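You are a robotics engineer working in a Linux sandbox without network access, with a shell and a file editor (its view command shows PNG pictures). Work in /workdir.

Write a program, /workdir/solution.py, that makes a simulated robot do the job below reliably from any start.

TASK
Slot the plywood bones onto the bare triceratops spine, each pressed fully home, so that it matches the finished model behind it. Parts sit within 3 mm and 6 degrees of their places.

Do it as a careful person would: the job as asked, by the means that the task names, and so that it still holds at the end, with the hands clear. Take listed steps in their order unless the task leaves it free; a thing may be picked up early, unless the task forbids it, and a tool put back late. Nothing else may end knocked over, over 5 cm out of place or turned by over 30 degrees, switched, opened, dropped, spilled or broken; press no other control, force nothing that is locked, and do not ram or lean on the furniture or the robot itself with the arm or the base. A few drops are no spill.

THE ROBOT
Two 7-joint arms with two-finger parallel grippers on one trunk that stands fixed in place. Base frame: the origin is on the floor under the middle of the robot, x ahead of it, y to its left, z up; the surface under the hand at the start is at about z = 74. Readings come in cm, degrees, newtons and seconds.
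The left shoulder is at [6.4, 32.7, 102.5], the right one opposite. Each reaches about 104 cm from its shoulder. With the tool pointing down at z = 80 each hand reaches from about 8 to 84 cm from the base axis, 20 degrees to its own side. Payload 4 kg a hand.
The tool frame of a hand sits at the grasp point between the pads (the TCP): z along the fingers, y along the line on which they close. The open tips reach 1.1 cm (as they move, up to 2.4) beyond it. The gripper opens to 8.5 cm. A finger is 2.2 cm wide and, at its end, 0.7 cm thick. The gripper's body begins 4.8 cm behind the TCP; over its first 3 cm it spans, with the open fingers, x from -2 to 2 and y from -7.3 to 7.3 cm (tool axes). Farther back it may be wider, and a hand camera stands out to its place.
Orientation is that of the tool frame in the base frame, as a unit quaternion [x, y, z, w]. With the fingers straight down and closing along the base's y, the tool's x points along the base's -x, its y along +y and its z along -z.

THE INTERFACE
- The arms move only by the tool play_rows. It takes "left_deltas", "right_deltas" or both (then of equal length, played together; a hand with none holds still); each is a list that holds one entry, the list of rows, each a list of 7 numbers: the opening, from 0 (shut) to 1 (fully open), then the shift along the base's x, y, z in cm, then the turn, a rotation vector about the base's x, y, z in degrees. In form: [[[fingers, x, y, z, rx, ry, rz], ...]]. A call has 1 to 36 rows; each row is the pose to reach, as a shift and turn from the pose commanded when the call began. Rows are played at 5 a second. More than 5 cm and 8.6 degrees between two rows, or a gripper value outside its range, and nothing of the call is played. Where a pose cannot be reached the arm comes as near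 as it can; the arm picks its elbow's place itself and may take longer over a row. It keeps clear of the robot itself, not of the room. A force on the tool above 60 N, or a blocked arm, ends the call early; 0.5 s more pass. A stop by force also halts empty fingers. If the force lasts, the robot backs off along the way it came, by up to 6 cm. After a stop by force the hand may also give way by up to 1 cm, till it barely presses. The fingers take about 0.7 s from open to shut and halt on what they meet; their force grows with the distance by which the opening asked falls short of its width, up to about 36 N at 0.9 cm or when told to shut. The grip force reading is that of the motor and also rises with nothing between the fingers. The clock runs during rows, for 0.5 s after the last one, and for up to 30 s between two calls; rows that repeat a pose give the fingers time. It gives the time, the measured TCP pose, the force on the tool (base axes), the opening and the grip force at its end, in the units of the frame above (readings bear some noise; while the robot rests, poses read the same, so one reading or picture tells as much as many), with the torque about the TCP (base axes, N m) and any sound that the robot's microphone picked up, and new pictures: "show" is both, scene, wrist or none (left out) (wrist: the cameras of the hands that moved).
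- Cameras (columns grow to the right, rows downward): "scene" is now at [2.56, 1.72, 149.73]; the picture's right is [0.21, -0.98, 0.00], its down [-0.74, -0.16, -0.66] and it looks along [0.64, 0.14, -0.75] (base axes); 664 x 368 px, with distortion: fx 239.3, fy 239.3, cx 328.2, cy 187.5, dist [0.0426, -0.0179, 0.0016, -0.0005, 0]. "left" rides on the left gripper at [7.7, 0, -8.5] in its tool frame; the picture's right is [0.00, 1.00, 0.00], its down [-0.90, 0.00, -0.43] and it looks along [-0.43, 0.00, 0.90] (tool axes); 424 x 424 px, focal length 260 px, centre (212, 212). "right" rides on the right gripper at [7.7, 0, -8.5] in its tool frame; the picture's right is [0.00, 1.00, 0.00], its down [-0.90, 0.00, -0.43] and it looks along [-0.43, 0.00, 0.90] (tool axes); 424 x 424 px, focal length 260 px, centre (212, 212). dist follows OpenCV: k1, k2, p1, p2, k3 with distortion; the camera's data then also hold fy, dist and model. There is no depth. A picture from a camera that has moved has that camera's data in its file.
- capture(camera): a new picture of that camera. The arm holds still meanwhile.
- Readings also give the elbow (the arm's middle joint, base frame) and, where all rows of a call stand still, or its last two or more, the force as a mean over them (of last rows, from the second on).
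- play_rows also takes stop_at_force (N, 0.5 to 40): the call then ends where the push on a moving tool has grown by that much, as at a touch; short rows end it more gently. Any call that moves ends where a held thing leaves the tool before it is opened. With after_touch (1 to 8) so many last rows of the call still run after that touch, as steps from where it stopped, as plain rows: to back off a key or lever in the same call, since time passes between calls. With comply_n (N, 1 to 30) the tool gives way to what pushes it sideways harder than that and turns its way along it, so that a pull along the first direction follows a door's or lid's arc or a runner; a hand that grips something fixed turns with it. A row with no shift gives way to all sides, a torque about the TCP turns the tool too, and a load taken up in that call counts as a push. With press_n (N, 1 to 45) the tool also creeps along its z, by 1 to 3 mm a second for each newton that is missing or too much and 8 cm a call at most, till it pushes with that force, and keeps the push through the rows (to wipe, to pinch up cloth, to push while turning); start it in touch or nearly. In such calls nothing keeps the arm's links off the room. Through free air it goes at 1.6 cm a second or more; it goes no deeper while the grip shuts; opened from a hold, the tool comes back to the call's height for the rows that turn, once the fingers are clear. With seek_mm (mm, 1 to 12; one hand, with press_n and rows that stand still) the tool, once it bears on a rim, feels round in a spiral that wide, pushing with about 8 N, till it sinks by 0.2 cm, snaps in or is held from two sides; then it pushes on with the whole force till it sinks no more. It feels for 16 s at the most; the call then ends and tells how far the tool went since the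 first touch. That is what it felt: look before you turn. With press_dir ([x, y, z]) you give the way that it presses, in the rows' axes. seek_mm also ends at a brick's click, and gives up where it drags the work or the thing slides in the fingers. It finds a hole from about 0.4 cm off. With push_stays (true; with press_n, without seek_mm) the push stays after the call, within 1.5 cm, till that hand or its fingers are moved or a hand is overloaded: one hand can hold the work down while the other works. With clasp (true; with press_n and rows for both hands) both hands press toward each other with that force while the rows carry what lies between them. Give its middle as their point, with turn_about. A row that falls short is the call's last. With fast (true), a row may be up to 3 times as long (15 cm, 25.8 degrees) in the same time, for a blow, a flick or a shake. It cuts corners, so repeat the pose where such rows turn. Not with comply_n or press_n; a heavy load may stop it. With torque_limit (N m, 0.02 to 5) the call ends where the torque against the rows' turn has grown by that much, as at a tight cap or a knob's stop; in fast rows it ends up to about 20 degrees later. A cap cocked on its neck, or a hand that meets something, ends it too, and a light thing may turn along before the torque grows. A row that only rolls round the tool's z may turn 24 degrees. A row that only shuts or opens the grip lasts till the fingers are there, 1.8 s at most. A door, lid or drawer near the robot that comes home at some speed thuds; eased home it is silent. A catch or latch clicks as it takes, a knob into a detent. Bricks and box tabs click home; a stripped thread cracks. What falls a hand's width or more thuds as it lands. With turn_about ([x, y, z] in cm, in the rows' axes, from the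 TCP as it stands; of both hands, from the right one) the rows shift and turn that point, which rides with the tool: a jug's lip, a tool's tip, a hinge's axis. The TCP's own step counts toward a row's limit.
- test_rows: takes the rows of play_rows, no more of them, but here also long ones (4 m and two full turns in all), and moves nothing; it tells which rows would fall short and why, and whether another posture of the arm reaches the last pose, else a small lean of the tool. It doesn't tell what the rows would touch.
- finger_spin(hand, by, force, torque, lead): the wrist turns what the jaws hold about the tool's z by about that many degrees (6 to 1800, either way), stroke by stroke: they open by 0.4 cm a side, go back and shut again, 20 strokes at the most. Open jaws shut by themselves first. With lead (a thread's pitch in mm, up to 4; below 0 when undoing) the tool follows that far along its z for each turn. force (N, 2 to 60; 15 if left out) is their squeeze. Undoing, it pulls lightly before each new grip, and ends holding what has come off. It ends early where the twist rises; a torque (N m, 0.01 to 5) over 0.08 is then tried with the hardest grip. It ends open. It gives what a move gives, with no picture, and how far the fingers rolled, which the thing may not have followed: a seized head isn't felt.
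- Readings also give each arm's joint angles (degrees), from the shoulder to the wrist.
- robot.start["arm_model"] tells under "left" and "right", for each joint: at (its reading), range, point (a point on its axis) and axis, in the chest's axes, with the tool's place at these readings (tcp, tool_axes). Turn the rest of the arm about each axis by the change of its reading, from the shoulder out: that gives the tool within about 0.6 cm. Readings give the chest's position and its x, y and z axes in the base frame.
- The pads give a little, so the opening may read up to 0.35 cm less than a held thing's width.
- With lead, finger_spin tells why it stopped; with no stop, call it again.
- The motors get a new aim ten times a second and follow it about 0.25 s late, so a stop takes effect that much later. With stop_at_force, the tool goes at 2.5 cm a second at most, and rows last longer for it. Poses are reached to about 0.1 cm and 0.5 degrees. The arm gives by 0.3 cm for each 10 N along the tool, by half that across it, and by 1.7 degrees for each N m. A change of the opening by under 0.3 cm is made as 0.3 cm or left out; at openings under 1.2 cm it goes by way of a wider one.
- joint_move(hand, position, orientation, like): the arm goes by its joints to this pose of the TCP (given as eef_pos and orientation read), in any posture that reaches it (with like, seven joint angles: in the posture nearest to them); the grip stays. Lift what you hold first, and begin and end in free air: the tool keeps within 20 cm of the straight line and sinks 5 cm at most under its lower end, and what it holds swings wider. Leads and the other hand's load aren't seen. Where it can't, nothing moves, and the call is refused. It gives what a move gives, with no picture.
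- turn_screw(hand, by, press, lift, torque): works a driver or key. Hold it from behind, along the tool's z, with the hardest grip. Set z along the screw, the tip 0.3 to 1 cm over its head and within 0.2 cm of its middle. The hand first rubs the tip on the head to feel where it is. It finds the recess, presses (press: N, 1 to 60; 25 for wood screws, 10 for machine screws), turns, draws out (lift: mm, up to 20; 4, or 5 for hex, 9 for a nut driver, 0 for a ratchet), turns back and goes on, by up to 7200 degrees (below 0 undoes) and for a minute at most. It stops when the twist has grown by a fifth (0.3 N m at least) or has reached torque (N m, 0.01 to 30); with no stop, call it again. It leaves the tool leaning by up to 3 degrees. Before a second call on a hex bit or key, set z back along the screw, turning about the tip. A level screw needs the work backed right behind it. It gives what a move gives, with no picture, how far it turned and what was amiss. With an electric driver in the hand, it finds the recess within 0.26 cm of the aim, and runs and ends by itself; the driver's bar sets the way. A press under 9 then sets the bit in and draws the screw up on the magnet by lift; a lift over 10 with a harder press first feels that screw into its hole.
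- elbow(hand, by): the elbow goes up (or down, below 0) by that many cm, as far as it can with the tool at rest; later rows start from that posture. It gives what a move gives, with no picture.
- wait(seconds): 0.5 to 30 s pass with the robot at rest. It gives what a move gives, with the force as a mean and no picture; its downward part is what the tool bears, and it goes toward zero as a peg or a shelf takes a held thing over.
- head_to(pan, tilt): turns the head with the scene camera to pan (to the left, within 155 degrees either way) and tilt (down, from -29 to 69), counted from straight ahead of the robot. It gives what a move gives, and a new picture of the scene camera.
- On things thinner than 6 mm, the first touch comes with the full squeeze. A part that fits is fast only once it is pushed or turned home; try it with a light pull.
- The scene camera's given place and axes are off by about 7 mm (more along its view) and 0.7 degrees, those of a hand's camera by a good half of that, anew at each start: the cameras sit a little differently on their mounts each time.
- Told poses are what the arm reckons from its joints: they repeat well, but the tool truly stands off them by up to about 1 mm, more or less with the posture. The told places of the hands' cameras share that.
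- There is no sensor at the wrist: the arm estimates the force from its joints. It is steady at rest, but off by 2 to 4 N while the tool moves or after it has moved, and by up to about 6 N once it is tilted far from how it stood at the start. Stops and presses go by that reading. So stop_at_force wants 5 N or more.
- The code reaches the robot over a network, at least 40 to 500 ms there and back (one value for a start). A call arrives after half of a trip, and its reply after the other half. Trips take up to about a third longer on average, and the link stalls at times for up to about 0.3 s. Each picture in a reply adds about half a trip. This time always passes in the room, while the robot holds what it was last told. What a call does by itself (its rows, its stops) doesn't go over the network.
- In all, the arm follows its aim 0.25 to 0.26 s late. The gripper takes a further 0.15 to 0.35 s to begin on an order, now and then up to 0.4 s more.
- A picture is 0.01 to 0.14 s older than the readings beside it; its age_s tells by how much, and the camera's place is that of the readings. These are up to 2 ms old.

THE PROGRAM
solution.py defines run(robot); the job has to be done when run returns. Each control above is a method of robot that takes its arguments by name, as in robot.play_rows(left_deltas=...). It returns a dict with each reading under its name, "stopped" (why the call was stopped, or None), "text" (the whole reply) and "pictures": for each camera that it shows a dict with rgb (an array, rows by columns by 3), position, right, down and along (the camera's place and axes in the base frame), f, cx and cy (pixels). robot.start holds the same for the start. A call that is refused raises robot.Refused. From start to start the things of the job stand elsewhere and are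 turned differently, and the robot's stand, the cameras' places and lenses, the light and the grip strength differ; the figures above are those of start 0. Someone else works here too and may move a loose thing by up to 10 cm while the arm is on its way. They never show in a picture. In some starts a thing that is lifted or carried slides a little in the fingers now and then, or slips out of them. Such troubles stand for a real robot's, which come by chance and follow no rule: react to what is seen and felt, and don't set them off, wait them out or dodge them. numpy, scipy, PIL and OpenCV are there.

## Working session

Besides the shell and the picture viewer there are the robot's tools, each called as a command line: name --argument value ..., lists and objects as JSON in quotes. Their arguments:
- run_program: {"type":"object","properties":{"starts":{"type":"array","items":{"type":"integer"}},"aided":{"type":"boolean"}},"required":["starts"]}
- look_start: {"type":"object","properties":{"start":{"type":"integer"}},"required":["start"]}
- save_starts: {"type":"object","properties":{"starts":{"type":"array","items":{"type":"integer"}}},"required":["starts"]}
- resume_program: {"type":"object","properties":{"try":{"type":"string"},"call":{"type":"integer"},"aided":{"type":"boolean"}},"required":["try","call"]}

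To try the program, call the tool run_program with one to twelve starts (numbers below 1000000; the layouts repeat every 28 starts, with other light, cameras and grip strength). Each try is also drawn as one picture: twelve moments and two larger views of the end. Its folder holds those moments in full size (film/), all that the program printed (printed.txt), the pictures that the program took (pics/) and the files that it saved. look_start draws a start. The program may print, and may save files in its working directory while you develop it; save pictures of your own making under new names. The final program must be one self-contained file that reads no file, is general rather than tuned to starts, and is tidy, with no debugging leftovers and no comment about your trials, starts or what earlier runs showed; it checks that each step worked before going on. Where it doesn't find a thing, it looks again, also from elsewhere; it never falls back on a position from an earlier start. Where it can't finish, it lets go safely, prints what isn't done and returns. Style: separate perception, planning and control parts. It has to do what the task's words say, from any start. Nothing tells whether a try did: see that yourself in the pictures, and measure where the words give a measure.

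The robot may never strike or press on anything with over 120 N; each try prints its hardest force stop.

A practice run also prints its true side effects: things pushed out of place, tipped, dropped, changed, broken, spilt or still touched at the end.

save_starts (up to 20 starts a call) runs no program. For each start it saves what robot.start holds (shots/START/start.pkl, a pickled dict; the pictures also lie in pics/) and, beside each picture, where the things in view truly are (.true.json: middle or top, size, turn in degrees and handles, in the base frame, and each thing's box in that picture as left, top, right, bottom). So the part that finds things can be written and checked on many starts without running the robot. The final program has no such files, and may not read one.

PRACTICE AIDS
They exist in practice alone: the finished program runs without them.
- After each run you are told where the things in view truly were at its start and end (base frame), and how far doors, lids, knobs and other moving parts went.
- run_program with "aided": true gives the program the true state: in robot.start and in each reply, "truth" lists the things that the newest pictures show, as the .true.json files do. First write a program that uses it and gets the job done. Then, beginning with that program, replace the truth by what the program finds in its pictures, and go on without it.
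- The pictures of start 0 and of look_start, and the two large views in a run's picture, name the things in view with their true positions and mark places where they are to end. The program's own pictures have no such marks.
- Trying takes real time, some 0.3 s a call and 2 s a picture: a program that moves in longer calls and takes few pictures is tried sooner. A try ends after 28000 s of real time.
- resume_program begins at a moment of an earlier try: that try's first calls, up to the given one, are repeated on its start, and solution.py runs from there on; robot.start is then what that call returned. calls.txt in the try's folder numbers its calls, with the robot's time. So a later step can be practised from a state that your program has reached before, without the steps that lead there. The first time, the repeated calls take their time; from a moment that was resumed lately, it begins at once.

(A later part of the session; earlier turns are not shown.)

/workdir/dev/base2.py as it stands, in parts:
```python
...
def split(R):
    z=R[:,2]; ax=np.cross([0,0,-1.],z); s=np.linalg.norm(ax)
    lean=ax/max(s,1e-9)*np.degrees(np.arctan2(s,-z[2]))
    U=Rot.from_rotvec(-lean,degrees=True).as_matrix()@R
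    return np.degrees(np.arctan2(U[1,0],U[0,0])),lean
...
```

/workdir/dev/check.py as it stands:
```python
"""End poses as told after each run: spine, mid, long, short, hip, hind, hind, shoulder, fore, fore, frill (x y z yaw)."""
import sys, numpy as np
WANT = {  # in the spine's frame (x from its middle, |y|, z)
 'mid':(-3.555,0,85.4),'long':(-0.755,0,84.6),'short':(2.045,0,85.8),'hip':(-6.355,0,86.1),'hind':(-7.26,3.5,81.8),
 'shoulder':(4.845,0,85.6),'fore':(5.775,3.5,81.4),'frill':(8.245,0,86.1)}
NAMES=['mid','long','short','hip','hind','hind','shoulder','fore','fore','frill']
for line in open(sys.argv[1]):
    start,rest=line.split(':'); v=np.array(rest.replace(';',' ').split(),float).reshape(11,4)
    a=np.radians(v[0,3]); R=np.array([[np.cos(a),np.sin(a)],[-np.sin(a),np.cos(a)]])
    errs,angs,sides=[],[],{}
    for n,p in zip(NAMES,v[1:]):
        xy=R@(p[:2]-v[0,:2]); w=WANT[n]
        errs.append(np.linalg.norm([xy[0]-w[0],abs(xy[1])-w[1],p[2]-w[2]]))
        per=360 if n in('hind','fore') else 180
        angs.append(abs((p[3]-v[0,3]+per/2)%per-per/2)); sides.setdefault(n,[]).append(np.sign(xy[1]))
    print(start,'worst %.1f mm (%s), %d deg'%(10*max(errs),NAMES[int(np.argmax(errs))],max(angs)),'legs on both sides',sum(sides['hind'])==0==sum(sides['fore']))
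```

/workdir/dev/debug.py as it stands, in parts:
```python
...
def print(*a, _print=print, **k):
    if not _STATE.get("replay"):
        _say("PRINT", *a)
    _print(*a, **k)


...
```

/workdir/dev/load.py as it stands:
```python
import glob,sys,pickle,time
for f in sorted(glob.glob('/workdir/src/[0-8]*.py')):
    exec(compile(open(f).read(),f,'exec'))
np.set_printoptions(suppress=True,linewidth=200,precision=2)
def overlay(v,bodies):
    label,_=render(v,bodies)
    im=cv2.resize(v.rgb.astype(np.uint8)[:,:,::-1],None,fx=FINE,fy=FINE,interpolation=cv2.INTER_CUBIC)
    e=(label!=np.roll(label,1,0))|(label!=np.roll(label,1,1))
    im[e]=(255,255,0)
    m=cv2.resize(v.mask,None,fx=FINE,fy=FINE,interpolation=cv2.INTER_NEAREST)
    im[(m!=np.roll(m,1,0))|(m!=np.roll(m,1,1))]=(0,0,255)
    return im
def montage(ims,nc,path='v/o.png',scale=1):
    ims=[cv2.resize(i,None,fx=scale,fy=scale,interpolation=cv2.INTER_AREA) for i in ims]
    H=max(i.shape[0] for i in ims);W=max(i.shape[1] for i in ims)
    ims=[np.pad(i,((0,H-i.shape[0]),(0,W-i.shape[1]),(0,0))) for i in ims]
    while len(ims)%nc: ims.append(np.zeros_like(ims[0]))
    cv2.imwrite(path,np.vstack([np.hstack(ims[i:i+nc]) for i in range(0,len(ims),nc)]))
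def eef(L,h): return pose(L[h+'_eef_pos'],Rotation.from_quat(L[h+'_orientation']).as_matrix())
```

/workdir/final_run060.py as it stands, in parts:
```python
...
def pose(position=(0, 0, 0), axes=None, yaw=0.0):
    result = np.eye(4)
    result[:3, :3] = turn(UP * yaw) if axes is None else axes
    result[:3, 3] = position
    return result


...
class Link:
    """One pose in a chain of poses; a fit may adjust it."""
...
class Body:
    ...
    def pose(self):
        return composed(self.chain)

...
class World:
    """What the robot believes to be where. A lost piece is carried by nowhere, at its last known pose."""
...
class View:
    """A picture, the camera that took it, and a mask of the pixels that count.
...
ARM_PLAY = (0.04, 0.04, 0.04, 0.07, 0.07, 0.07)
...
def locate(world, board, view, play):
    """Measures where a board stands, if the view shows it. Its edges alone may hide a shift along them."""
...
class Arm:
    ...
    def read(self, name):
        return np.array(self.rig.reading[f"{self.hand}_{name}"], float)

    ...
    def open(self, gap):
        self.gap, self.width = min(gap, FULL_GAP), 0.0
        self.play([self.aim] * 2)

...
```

View /workdir/v/ov_a.png

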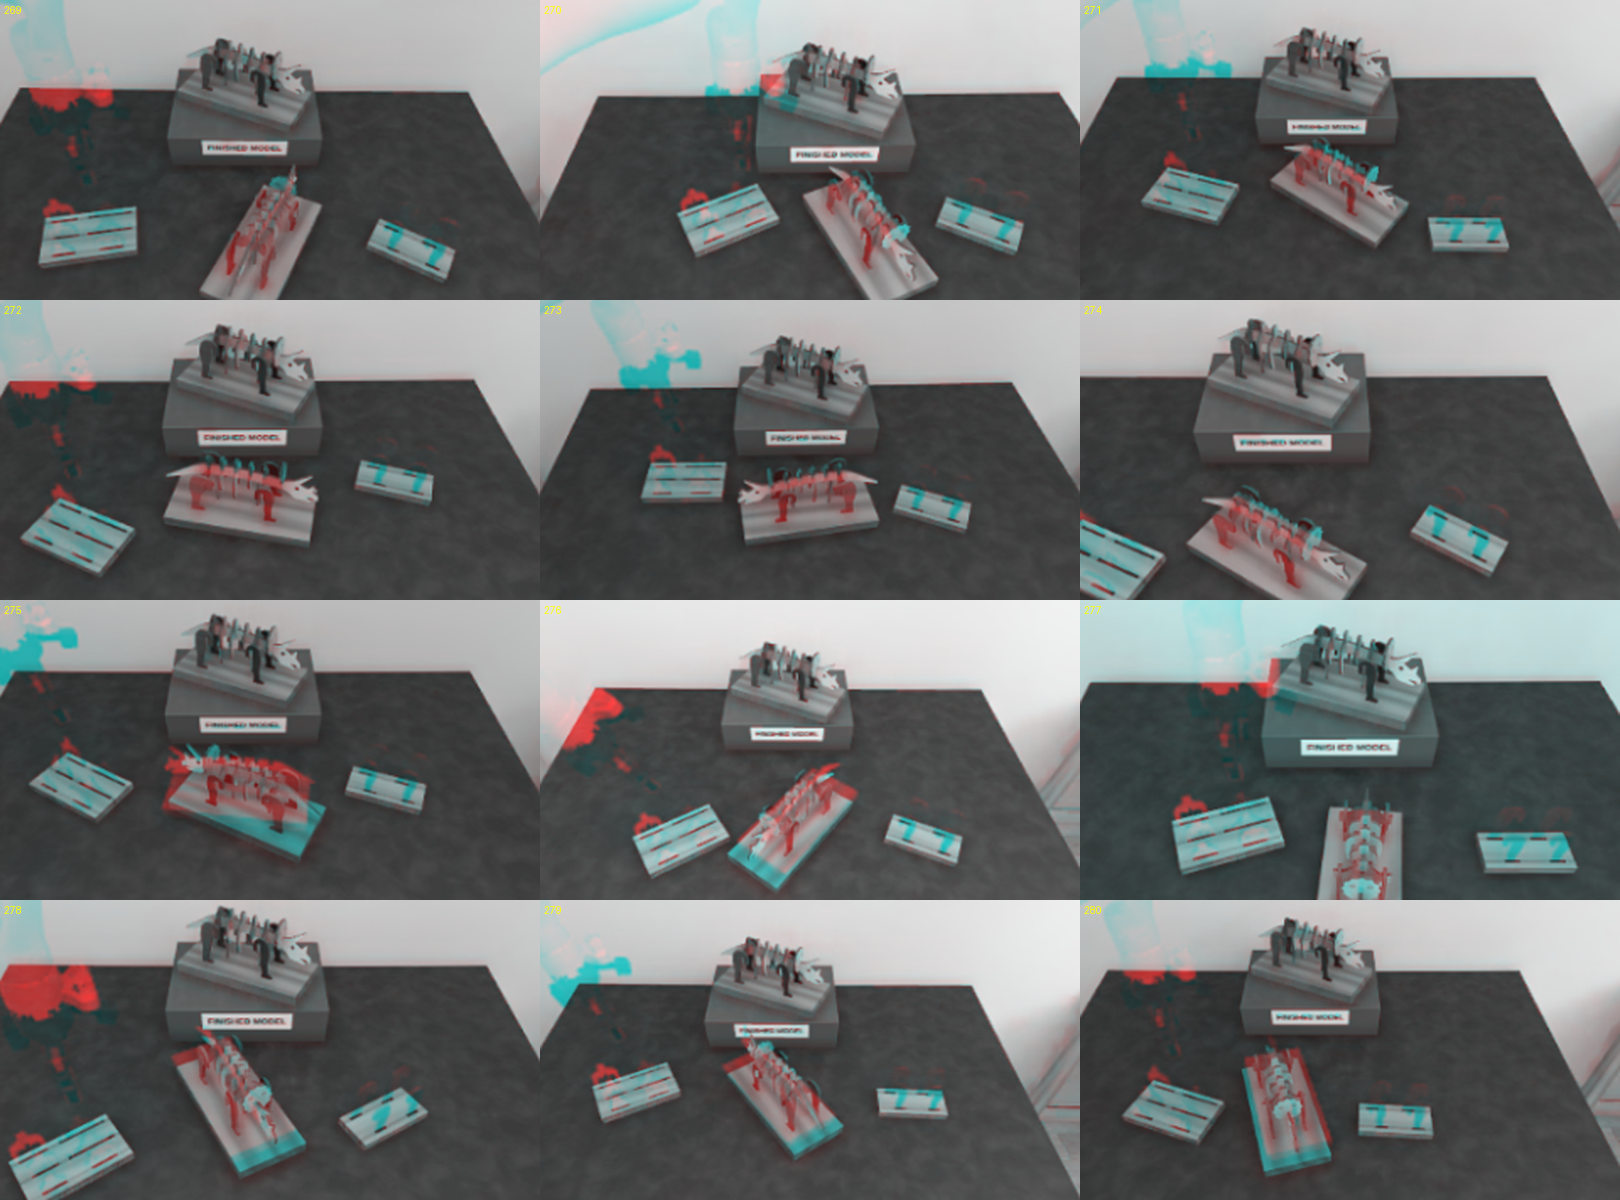

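View /workdir/v/ov_b.png

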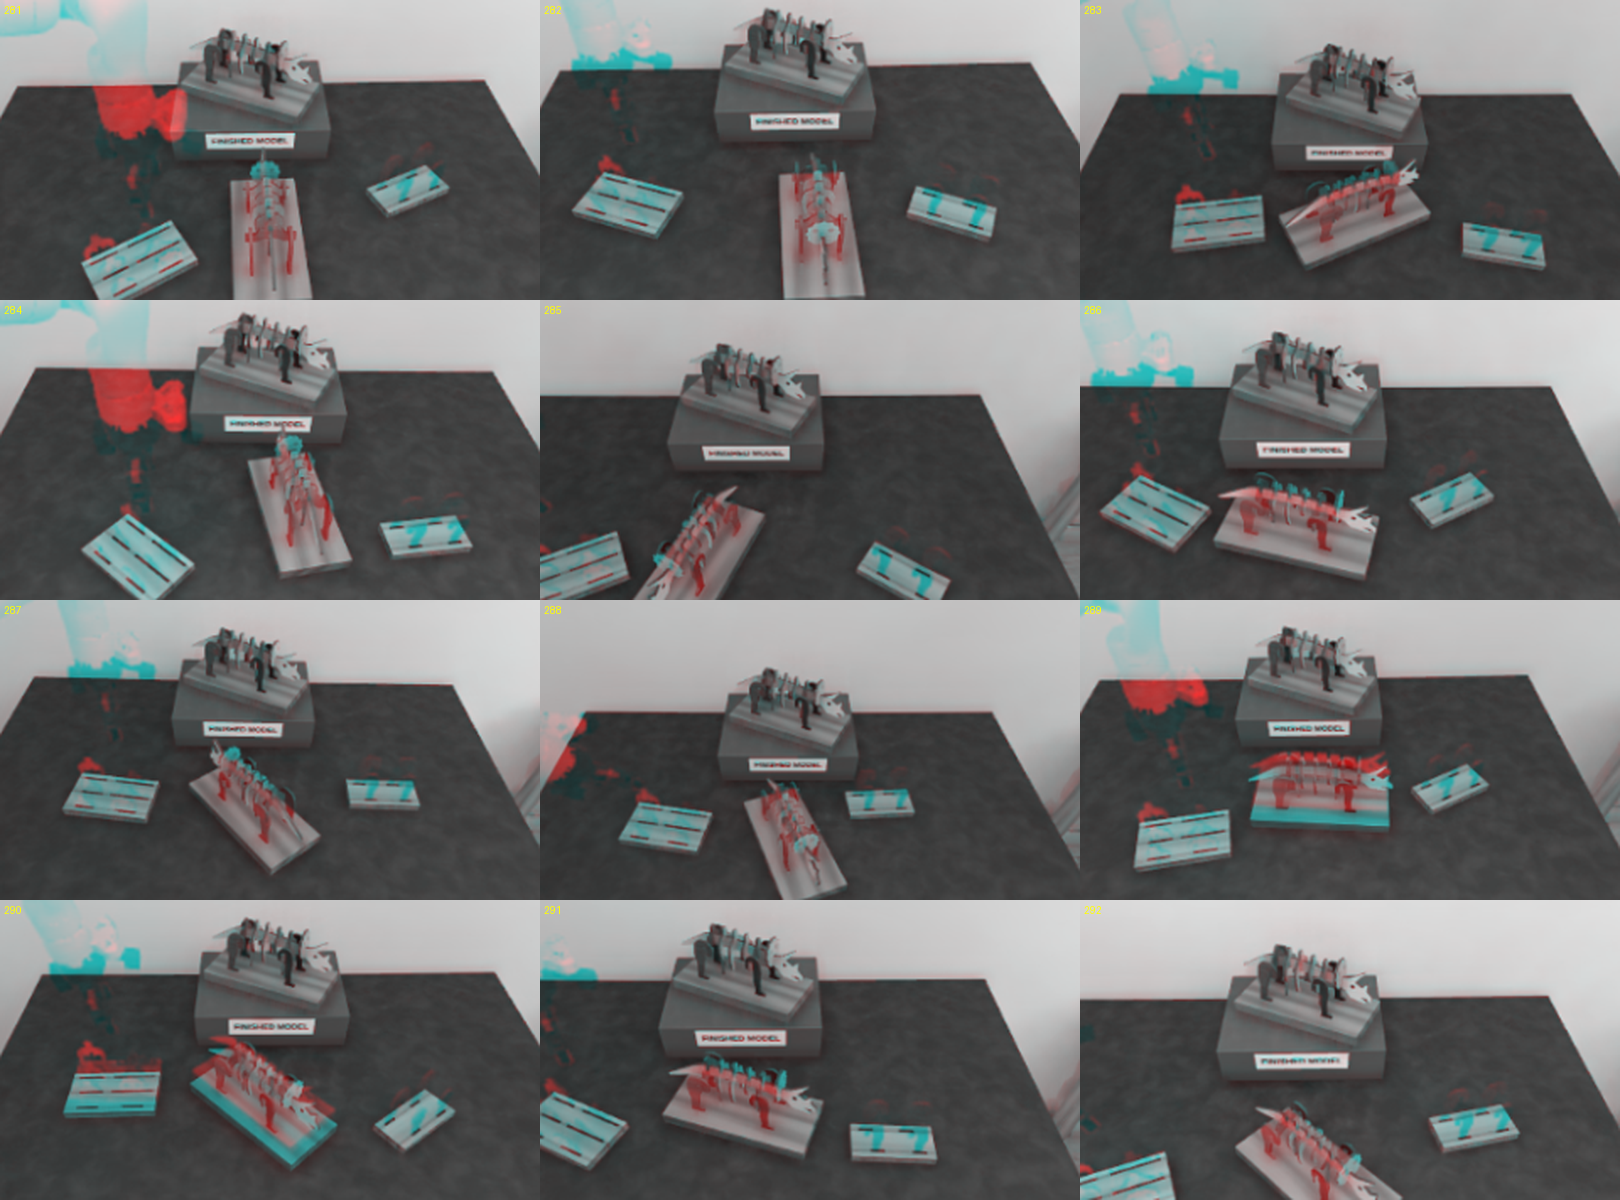

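```bash
cd /workdir; caps=$(grep capture runs/061_start290/calls.txt | awk '{print $1}' | tr '\n' ' '); echo $caps; python3 - <<'EOF'
exec(open('/workdir/dev/load.py').read())
import json
run='061_start290'
calls=[int(l.split()[0]) for l in open(f'runs/{run}/calls.txt') if l.split()[0].isdigit() and l.split()[-1]=='capture']
pics=sorted(f for f in glob.glob(f'runs/{run}/pics/*.png') if 'scene' not in f and '/000_' not in f)
for n,f in zip(calls,pics):
    j=json.load(open(f[:-3]+'json')); j=j.get('camera',j) if isinstance(j.get('camera'),dict) else j
    p,a=np.array(j['position']),np.array(j['along'])
    hit=p+a*(77-p[2])/a[2]
    if np.hypot(hit[0]-72,hit[1]-30)<12:
        w=World(); b=[h for h in w.holders if 'bone' in h.name][0]; b.link.pose=pose((74.5 if n<50 else 70.5,30.0,b.height),yaw=-88); b.found=b.measured=b.upset=True
        j['rgb']=cv2.imread(f)[:,:,::-1]
        r=locate(w,b,View(j,Link()),ARM_PLAY); q=b.link.pose
        print(n,round(r,2),q[:2,3].round(1),round(np.degrees(np.arctan2(q[1,0],q[0,0]))),'moved',np.round(np.hypot(q[0,3]-74.5,q[1,3]-30),1))
EOF
cmp solution.py final_run060.py && cmp solution.py runs/061_start292/solution.py && echo same; sed -n 1,30p solution.py; grep -nE "#|\"\"\"" solution.py | grep -iE "trial|start [0-9]|run [0-9]|earlier run|debug|practice|todo" ; grep -n "print(" solution.py
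```

```text
6 8 10 13 15 17 19 21 24 27 36 38 47 49 57 58 60 61 70 72 80 81 83 84 91 94 102 103 105 106 113 115 123 124 126 127 137 149 151 158 159 161 162 170 172 180 181 183 184 191 194 202 203 205 206 214 216 223 224 226 227 235 237 244 245 247 248 256 258 266 267 269 270 277
6 0.39 [74.6 29.8] -88 moved 0.3
8 0.5 [74.  30.1] -88 moved 0.5
27 0.42 [74.3 30.2] -88 moved 0.3
36 0.44 [70.1 30.1] -88 moved 4.4
49 0.47 [70.1 30.1] -88 moved 4.4
72 0.44 [70.2 30.1] -88 moved 4.3
194 0.42 [70.2 30. ] -88 moved 4.3
203 0 [70.5 30. ] -88 moved 4.0
206 0 [70.5 30. ] -88 moved 4.0
214 0 [70.5 30. ] -88 moved 4.0
216 0.51 [70.6 29.8] -88 moved 3.9
237 0.49 [70.3 30. ] -88 moved 4.2
258 0.49 [70.2 30.1] -88 moved 4.3
same
"""Slots the plywood bones of a triceratops kit onto its spine, as the finished model shows them.

Lengths are in cm, angles in degrees and forces in newtons. Poses are 4 x 4 matrices.
"""
import copy
import functools
import itertools
import operator

import cv2
import numpy as np
from scipy.ndimage import gaussian_filter, map_coordinates
from scipy.spatial import ConvexHull, cKDTree
from scipy.spatial.transform import Rotation

HANDS = ("left", "right")
UP = np.array([0.0, 0.0, 1.0])
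by_first = operator.itemgetter(0)


class Trouble(Exception):
    """Something did not work; it may on another attempt."""


class Stuck(Trouble):
    """Something did not work, and another attempt would not help for now."""


# ======================================================================================
# Geometry
2806:                print(f"{name}: {trouble}")
2841:            print("Not done: no piece has been put on the spine.")
2850:                print(f"Not done: a {step.kind} is not on the spine.")
2853:                print(f"Not done: the {board.name} may be out of its place.")
```

View /workdir/runs/061_start285/film.png

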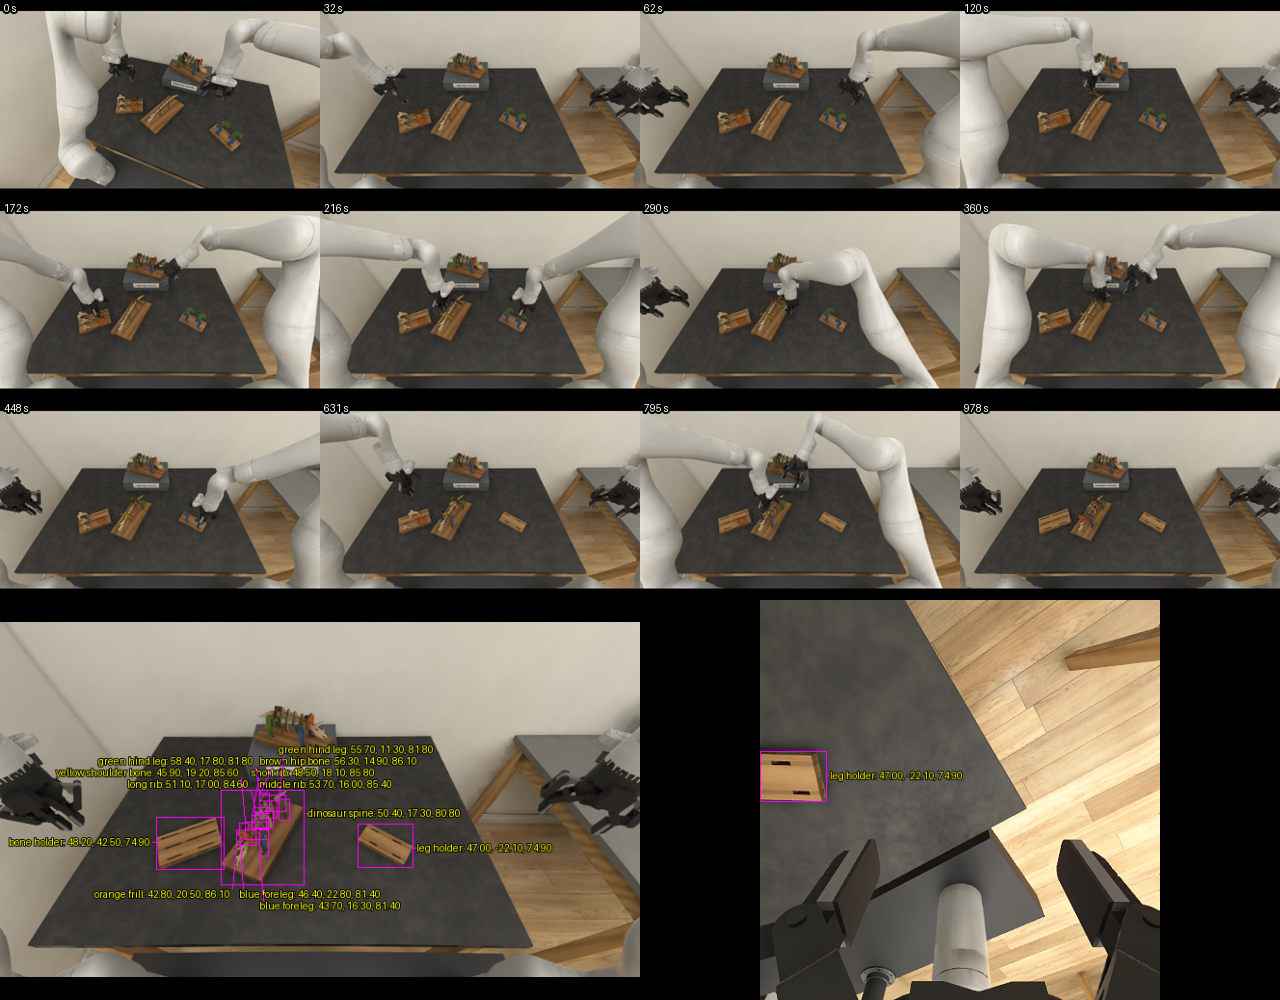

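run_program --starts '[293,294,295,296]'

```text
start 293: the program ran to its end; ended at 645 s after 252 calls; force stops 0; side effects: none; picture: runs/062_start293/film.png
truly, at the start (base frame, cm): dinosaur spine middle [64.3, -0.3, 80.8], turned -104.0 degrees; middle rib middle [69.3, 34.0, 78.1], turned 175.0 degrees; long rib middle [73.8, 34.4, 78.9], turned 175.0 degrees; short rib middle [64.9, 34.4, 77.4], turned 175.0 degrees; brown hip bone middle [73.0, 24.9, 77.3], turned 175.0 degrees; green hind leg middle [55.8, -24.1, 79.6], turned -91.0 degrees; green hind leg middle [55.7, -32.1, 79.6], turned -91.0 degrees; yellow shoulder bone middle [68.6, 25.3, 77.3], turned 175.0 degrees; blue foreleg middle [50.8, -24.1, 79.3], turned -91.0 degrees; blue foreleg middle [50.7, -32.1, 79.3], turned -91.0 degrees; orange frill middle [64.2, 25.1, 77.7], turned 175.0 degrees; leg holder middle [53.3, -28.1, 74.9], turned -91.0 degrees; bone holder middle [68.9, 29.2, 74.9], turned -95.0 degrees
truly, at the end (base frame, cm): dinosaur spine middle [64.3, -0.3, 80.8], turned -104.0 degrees; middle rib middle [65.1, 3.1, 85.4], turned 76.0 degrees; long rib middle [64.5, 0.4, 84.6], turned 77.0 degrees; short rib middle [63.8, -2.3, 85.8], turned 76.0 degrees; brown hip bone middle [65.8, 5.8, 86.1], turned -103.0 degrees; green hind leg middle [69.4, 5.9, 81.8], turned -103.0 degrees; green hind leg middle [62.6, 7.5, 81.8], turned -104.0 degrees; yellow shoulder bone middle [63.1, -5.1, 85.6], turned -103.0 degrees; blue foreleg middle [59.5, -5.2, 81.4], turned -103.0 degrees; blue foreleg middle [66.3, -6.8, 81.4], turned -103.0 degrees; orange frill middle [62.4, -8.4, 86.1], turned -103.0 degrees; leg holder middle [53.3, -28.0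, 74.9], turned -90.0 degrees

start 294: the program ran to its end; ended at 757 s after 269 calls; force stops 0; side effects: none; picture: runs/062_start294/film.png
truly, at the start (base frame, cm): dinosaur spine middle [71.1, -2.4, 80.8], turned -66.0 degrees; middle rib middle [68.1, 35.8, 78.1], turned 165.0 degrees; long rib middle [72.5, 35.3, 78.9], turned 165.0 degrees; short rib middle [63.8, 36.9, 77.4], turned 165.0 degrees; brown hip bone middle [70.1, 26.1, 77.3], turned 165.0 degrees; green hind leg middle [60.2, -29.2, 79.6], turned -102.0 degrees; green hind leg middle [58.5, -37.0, 79.6], turned -102.0 degrees; yellow shoulder bone middle [65.8, 27.2, 77.3], turned 165.0 degrees; blue foreleg middle [55.3, -28.1, 79.3], turned -102.0 degrees; blue foreleg middle [53.6, -36.0, 79.3], turned -102.0 degrees; orange frill middle [61.4, 27.9, 77.7], turned 165.0 degrees; leg holder middle [56.9, -32.6, 74.9], turned -102.0 degrees; bone holder middle [66.8, 31.1, 74.9], turned -105.0 degrees
truly, at the end (base frame, cm): dinosaur spine middle [67.1, -2.6, 80.8], turned -87.0 degrees; middle rib middle [66.9, 1.0, 85.4], turned 94.0 degrees; long rib middle [67.1, -1.8, 84.6], turned 93.0 degrees; short rib middle [67.2, -4.6, 85.8], turned 93.0 degrees; brown hip bone middle [66.7, 3.8, 86.1], turned -87.0 degrees; green hind leg middle [70.2, 4.8, 81.8], turned -87.0 degrees; green hind leg middle [63.2, 4.4, 81.8], turned -86.0 degrees; yellow shoulder bone middle [67.4, -7.4, 85.6], turned 93.0 degrees; blue foreleg middle [70.9, -8.1, 81.4], turned -86.0 degrees; blue foreleg middle [64.0, -8.6, 81.4], turned -86.0 degrees; orange frill middle [67.6, -10.8, 86.1], turned 93.0 degrees; leg holder middle [54.7, -28.8, 74.9], turned -83.0 degrees

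start 295: the program ran to its end; ended at 1272 s after 418 calls; force stops 0; side effects: none; picture: runs/062_start295/film.png
truly, at the start (base frame, cm): dinosaur spine middle [61.6, -7.6, 80.8], turned -76.0 degrees; middle rib middle [58.9, 29.4, 78.1], turned -178.0 degrees; long rib middle [63.3, 30.3, 78.9], turned -178.0 degrees; short rib middle [54.6, 29.2, 77.4], turned -178.0 degrees; brown hip bone middle [63.7, 20.8, 77.3], turned -178.0 degrees; green hind leg middle [68.8, -32.7, 79.6], turned -91.0 degrees; green hind leg middle [68.7, -40.7, 79.6], turned -91.0 degrees; yellow shoulder bone middle [59.3, 20.6, 77.3], turned -178.0 degrees; blue foreleg middle [63.8, -32.6, 79.3], turned -91.0 degrees; blue foreleg middle [63.7, -40.6, 79.3], turned -91.0 degrees; orange frill middle [55.0, 19.9, 77.7], turned -178.0 degrees; bone holder middle [59.2, 24.6, 74.9], turned -88.0 degrees
truly, at the end (base frame, cm): dinosaur spine middle [61.6, -7.4, 80.8], turned -75.0 degrees; middle rib middle [60.7, -4.0, 85.4], turned -75.0 degrees; long rib middle [61.4, -6.7, 84.6], turned -75.0 degrees; short rib middle [62.2, -9.4, 85.8], turned -75.0 degrees; brown hip bone middle [60.0, -1.3, 86.1], turned -75.0 degrees; green hind leg middle [63.2, 0.4, 81.8], turned -75.0 degrees; green hind leg middle [56.4, -1.4, 81.8], turned -75.0 degrees; yellow shoulder bone middle [62.9, -12.1, 85.6], turned -75.0 degrees; blue foreleg middle [59.7, -14.0, 81.4], turned -75.0 degrees; blue foreleg middle [66.5, -12.1, 81.4], turned -75.0 degrees; orange frill middle [63.7, -15.4, 86.1], turned 104.0 degrees
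foreleg: it does not go into its slot
foreleg: it has not snapped home
foreleg: the piece slipped out of the left hand

start 296: the program ran to its end; ended at 718 s after 245 calls; force stops 0; side effects: none; picture: runs/062_start296/film.png
truly, at the start (base frame, cm): dinosaur spine middle [59.7, -12.2, 80.8], turned 156.0 degrees; middle rib middle [70.0, 19.0, 78.1], turned 159.0 degrees; long rib middle [74.3, 18.1, 78.9], turned 159.0 degrees; short rib middle [65.9, 20.5, 77.4], turned 159.0 degrees; brown hip bone middle [71.0, 9.2, 77.3], turned 159.0 degrees; green hind leg middle [60.6, -33.4, 79.6], turned -72.0 degrees; green hind leg middle [63.0, -41.0, 79.6], turned -72.0 degrees; yellow shoulder bone middle [66.9, 10.7, 77.3], turned 159.0 degrees; blue foreleg middle [55.8, -34.9, 79.3], turned -72.0 degrees; blue foreleg middle [58.2, -42.5, 79.3], turned -72.0 degrees; orange frill middle [62.6, 11.8, 77.7], turned 159.0 degrees; leg holder middle [59.4, -37.9, 74.9], turned -72.0 degrees; bone holder middle [68.3, 14.5, 74.9], turned -111.0 degrees
truly, at the end (base frame, cm): dinosaur spine middle [59.7, -12.2, 80.8], turned 156.0 degrees; middle rib middle [63.0, -13.7, 85.4], turned 156.0 degrees; long rib middle [60.4, -12.5, 84.6], turned -24.0 degrees; short rib middle [57.9, -11.4, 85.8], turned -25.0 degrees; brown hip bone middle [65.5, -14.8, 86.1], turned 156.0 degrees; green hind leg middle [64.8, -18.4, 81.8], turned 156.0 degrees; green hind leg middle [67.7, -12.0, 81.8], turned 156.0 degrees; yellow shoulder bone middle [55.3, -10.2, 85.6], turned 155.0 degrees; blue foreleg middle [53.0, -13.0, 81.4], turned 155.0 degrees; blue foreleg middle [55.9, -6.6, 81.4], turned 155.0 degrees; orange frill middle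 [52.2, -8.8, 86.1], turned 156.0 degrees; leg holder middle [59.4, -37.9, 74.9], turned -72.0 degrees
```

```bash
cd /workdir; cat > dev/end062.txt <<'EOF'
293: 64.3 -0.3 80.8 -104; 65.1 3.1 85.4 76; 64.5 0.4 84.6 77; 63.8 -2.3 85.8 76; 65.8 5.8 86.1 -103; 69.4 5.9 81.8 -103; 62.6 7.5 81.8 -104; 63.1 -5.1 85.6 -103; 59.5 -5.2 81.4 -103; 66.3 -6.8 81.4 -103; 62.4 -8.4 86.1 -103
294: 67.1 -2.6 80.8 -87; 66.9 1.0 85.4 94; 67.1 -1.8 84.6 93; 67.2 -4.6 85.8 93; 66.7 3.8 86.1 -87; 70.2 4.8 81.8 -87; 63.2 4.4 81.8 -86; 67.4 -7.4 85.6 93; 70.9 -8.1 81.4 -86; 64.0 -8.6 81.4 -86; 67.6 -10.8 86.1 93
295: 61.6 -7.4 80.8 -75; 60.7 -4.0 85.4 -75; 61.4 -6.7 84.6 -75; 62.2 -9.4 85.8 -75; 60.0 -1.3 86.1 -75; 63.2 0.4 81.8 -75; 56.4 -1.4 81.8 -75; 62.9 -12.1 85.6 -75; 59.7 -14.0 81.4 -75; 66.5 -12.1 81.4 -75; 63.7 -15.4 86.1 104
296: 59.7 -12.2 80.8 156; 63.0 -13.7 85.4 156; 60.4 -12.5 84.6 -24; 57.9 -11.4 85.8 -25; 65.5 -14.8 86.1 156; 64.8 -18.4 81.8 156; 67.7 -12.0 81.8 156; 55.3 -10.2 85.6 155; 53.0 -13.0 81.4 155; 55.9 -6.6 81.4 155; 52.2 -8.8 86.1 156
EOF
python3 dev/check.py dev/end062.txt
python3 - <<'EOF'
from PIL import Image, ImageDraw
import glob, numpy as np
W=Image.new("RGB",(1400,800))
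for i,s in enumerate(range(293,297)):
    fs=sorted(glob.glob(f"runs/062_start{s}/film/*"))
    a,b=(np.array(Image.open(f).convert("RGB")) for f in (fs[1],fs[-1]))
    im=Image.fromarray(np.dstack([a[...,0],b[...,0],b[...,0]])).crop((160,80,510,280)).resize((700,400),Image.LANCZOS)
    W.paste(im,((i%2)*700,(i//2)*400)); ImageDraw.Draw(W).text(((i%2)*700+4,(i//2)*400+4),str(s),fill=(255,255,0))
W.save("v/ov_c.png")
EOF
cat dev/caps.py; awk '{printf "%s:%s:%s ", $1, $2, substr($4,1,4)}' runs/062_start295/calls.txt | cut -c1-7000
```

```text
293 worst 1.4 mm (fore), 1 deg legs on both sides True
294 worst 1.1 mm (fore), 1 deg legs on both sides True
295 worst 1.5 mm (hind), 1 deg legs on both sides True
296 worst 1.2 mm (hind), 1 deg legs on both sides True
"""Pictures of a run by call number: dev/caps.py RUN from to [columns]"""
import cv2,glob,numpy as np,sys
run,a,b=sys.argv[1],int(sys.argv[2]),int(sys.argv[3]); nc=int(sys.argv[4]) if len(sys.argv)>4 else 4
calls=[int(l.split()[0]) for l in open(f'runs/{run}/calls.txt') if l.split()[0].isdigit() and l.split()[-1]=='capture']
pics=sorted(f for f in glob.glob(f'runs/{run}/pics/*.png') if 'scene' not in f and '/000_' not in f)
print(len(calls),len(pics))
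ims=[]
for n,f in zip(calls,pics):
    if a<=n<=b:
        im=cv2.imread(f); cv2.putText(im,f"{n} {f.split('_')[-1][0]}",(5,22),0,0.7,(0,255,255),2); ims.append(im)
while len(ims)%nc: ims.append(np.zeros_like(ims[0]))
cv2.imwrite('v/o.png',np.vstack([np.hstack(ims[i:i+nc]) for i in range(0,len(ims),nc)]))
1:8.2:join 2:15.9:join 3:17.3:head 4:21.2:play 5:21.5:capt 6:27.4:play 7:27.7:capt 8:32.0:play 9:32.2:capt 10:37.9:play 11:38.1:capt 12:45.2:play 13:45.5:capt 14:50.9:play 15:51.1:capt 16:57.5:play 17:59.3:play 18:61.8:play 19:62.0:capt 20:68.4:play 21:71.1:play 22:71.4:capt 23:77.6:play 24:77.8:capt 25:87.0:play 26:87.1:capt 27:90.2:play 28:97.0:play 29:98.5:play 30:100.2:play 31:105.2:play 32:107.5:play 33:113.0:play 34:116.4:play 35:116.6:capt 36:117.0:capt 37:127.9:play 38:128.1:capt 39:128.4:capt 40:139.5:play 41:140.6:play 42:141.7:play 43:143.2:play 44:144.8:play 45:146.7:play 46:146.9:capt 47:152.1:play 48:152.3:capt 49:155.3:play 50:162.1:play 51:163.6:play 52:165.3:play 53:169.0:play 54:174.7:play 55:177.7:play 56:178.0:capt 57:178.3:capt 58:183.6:play 59:183.8:capt 60:184.2:capt 61:189.2:play 62:190.4:play 63:191.5:play 64:192.6:play 65:193.7:play 66:196.2:play 67:197.9:play 68:199.8:play 69:200.1:capt 70:205.7:play 71:207.0:play 72:207.3:capt 73:210.0:play 74:216.3:play 75:218.0:play 76:219.7:play 77:225.0:play 78:229.9:play 79:234.9:play 80:238.4:play 81:238.7:capt 82:239.0:capt 83:254.1:play 84:254.3:capt 85:254.7:capt 86:260.2:play 87:261.3:play 88:262.5:play 89:263.6:play 90:264.7:play 91:265.8:play 92:266.9:play 93:269.6:play 94:271.2:play 95:273.9:play 96:274.1:capt 97:280.9:play 98:283.1:play 99:283.4:capt 100:290.3:play 101:293.0:play 102:298.4:play 103:299.9:play 104:301.9:play 105:304.1:play 106:306.6:play 107:307.7:play 108:308.9:play 109:310.0:play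 110:311.1:play 111:313.6:play 112:315.8:play 113:316.0:capt 114:321.7:play 115:326.8:play 116:329.0:play 117:329.2:capt 118:335.3:play 119:335.6:capt 120:338.3:play 121:344.6:play 122:346.1:play 123:347.8:play 124:352.7:play 125:354.9:play 126:360.4:play 127:365.5:play 128:368.0:play 129:368.2:capt 130:368.6:capt 131:383.8:play 132:384.0:capt 133:384.5:capt 134:390.3:play 135:391.4:play 136:392.5:play 137:393.6:play 138:395.5:play 139:397.4:play 140:399.9:play 141:400.1:capt 142:406.6:play 143:409.1:play 144:409.4:capt 145:411.8:play 146:418.1:play 147:419.6:play 148:421.4:play 149:425.9:play 150:427.8:play 151:428.0:capt 152:428.3:capt 153:444.5:play 154:444.7:capt 155:445.0:capt 156:458.4:play 157:458.7:capt 158:459.0:capt 159:470.6:play 160:471.6:play 161:472.9:play 162:473.2:capt 163:473.6:capt 164:486.1:play 165:487.0:play 166:488.4:play 167:488.6:capt 168:488.9:capt 169:500.9:play 170:501.9:play 171:503.2:play 172:509.4:play 173:517.8:play 174:519.5:play 175:525.2:play 176:530.1:play 177:532.7:play 178:534.7:play 179:534.9:capt 180:539.0:play 181:539.2:capt 182:544.3:play 183:548.3:play 184:548.5:capt 185:561.7:play 186:563.0:play 187:565.1:play 188:570.5:play 189:572.8:play 190:574.3:play 191:583.0:play 192:591.9:play 193:597.2:play 194:601.5:play 195:601.8:capt 196:602.1:capt 197:609.9:play 198:610.1:capt 199:610.5:capt 200:624.8:play 201:626.0:play 202:627.1:play 203:628.2:play 204:629.3:play 205:630.4:play 206:631.5:play 207:632.7:play 208:635.0:play 209:636.5:play 210:639.3:play 211:639.5:capt 212:644.6:play 213:647.6:play 214:647.8:capt 215:654.0:play 216:656.8:play 217:660.4:play 218:660.6:capt 219:667.7:play 220:667.9:capt 221:674.6:play 222:677.3:play 223:677.5:capt 224:693.9:play 225:698.4:play 226:700.5:play 227:703.8:play 228:706.0:play 229:707.5:play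 230:709.7:play 231:711.2:play 232:714.9:play 233:720.6:play 234:723.7:play 235:723.9:capt 236:728.1:play 237:728.4:capt 238:733.8:play 239:734.0:capt 240:740.7:play 241:743.4:play 242:743.7:capt 243:751.5:play 244:754.4:play 245:754.6:capt 246:761.6:play 247:763.5:play 248:763.7:capt 249:777.3:play 250:777.5:capt 251:785.5:play 252:785.7:capt 253:813.0:play 254:816.3:play 255:818.4:play 256:825.0:play 257:827.2:play 258:828.7:play 259:836.4:play 260:846.5:play 261:850.3:play 262:851.4:play 263:851.6:capt 264:856.6:play 265:856.8:capt 266:859.2:play 267:859.5:capt 268:862.2:play 269:865.9:play 270:867.5:play 271:869.4:play 272:873.2:play 273:878.1:play 274:880.1:play 275:881.2:play 276:881.4:capt 277:885.6:play 278:885.9:capt 279:888.3:play 280:888.5:capt 281:891.1:play 282:894.9:play 283:896.4:play 284:897.9:play 285:901.6:play 286:905.5:play 287:911.0:play 288:912.3:play 289:918.1:play 290:922.8:play 291:923.1:capt 292:923.4:capt 293:931.2:play 294:931.4:capt 295:931.7:capt 296:937.5:play 297:938.6:play 298:940.0:play 299:941.1:play 300:943.2:play 301:944.8:play 302:947.3:play 303:947.5:capt 304:954.4:play 305:958.4:play 306:963.3:play 307:965.0:play 308:965.2:capt 309:972.0:play 310:974.3:play 311:974.5:capt 312:977.1:play 313:983.3:play 314:985.1:play 315:986.8:play 316:990.7:play 317:994.9:play 318:995.2:capt 319:995.5:capt 320:1003.3:play 321:1003.6:capt 322:1003.9:capt 323:1009.8:play 324:1010.9:play 325:1012.0:play 326:1013.8:play 327:1015.3:play 328:1017.8:play 329:1018.0:capt 330:1023.3:play 331:1023.5:capt 332:1026.5:play 333:1032.8:play 334:1034.3:play 335:1036.1:play 336:1039.8:play 337:1045.3:play 338:1048.6:play 339:1048.8:capt 340:1049.1:capt 341:1054.9:play 342:1055.1:capt 343:1055.4:capt 344:1060.9:play 345:1062.0:play 346:1063.2:play 347:1064.2:play 348:1066.3:play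 349:1067.8:play 350:1069.8:play 351:1070.2:capt 352:1075.7:play 353:1075.9:capt 354:1078.6:play 355:1084.9:play 356:1086.7:play 357:1088.4:play 358:1094.0:play 359:1095.4:play 360:1095.6:capt 361:1095.9:capt 362:1112.0:play 363:1112.3:capt 364:1112.6:capt 365:1128.4:play 366:1129.5:play 367:1130.6:play 368:1132.3:play 369:1133.8:play 370:1135.8:play 371:1136.0:capt 372:1141.8:play 373:1142.0:capt 374:1144.6:play 375:1151.2:play 376:1152.7:play 377:1154.4:play 378:1158.0:play 379:1163.5:play 380:1166.5:play 381:1166.7:capt 382:1167.0:capt 383:1173.1:play 384:1173.3:capt 385:1173.7:capt 386:1190.2:play 387:1191.4:play 388:1192.5:play 389:1193.7:play 390:1195.8:play 391:1197.2:play 392:1199.1:play 393:1199.3:capt 394:1205.9:play 395:1210.8:play 396:1212.3:play 397:1212.5:capt 398:1215.0:play 399:1222.0:play 400:1223.7:play 401:1225.4:play 402:1230.5:play 403:1234.6:play 404:1234.8:capt 405:1235.1:capt 406:1244.5:play 407:1244.7:capt 408:1245.0:capt 409:1254.2:play 410:1255.3:play 411:1256.4:play 412:1257.5:play 413:1259.4:play 414:1260.9:play 415:1262.8:play 416:1263.1:capt 417:1268.9:play 418:1272.2:play 
```

View /workdir/v/ov_c.png

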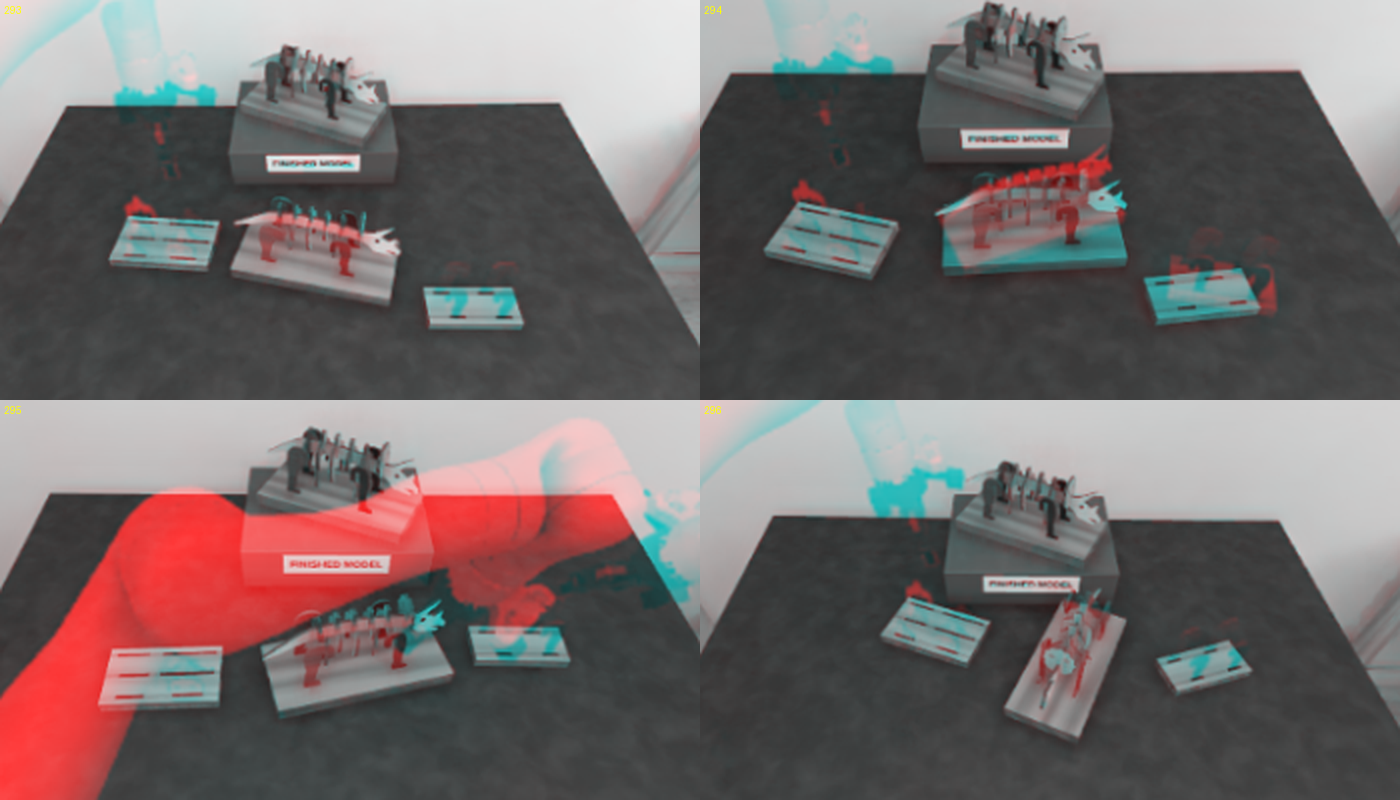

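```bash
cd /workdir; python3 dev/caps.py 062_start295 151 169 4; cp v/o.png v/o1.png; python3 dev/caps.py 062_start295 195 224 3; cp v/o.png v/o2.png
```

```text
109 109
109 109
```

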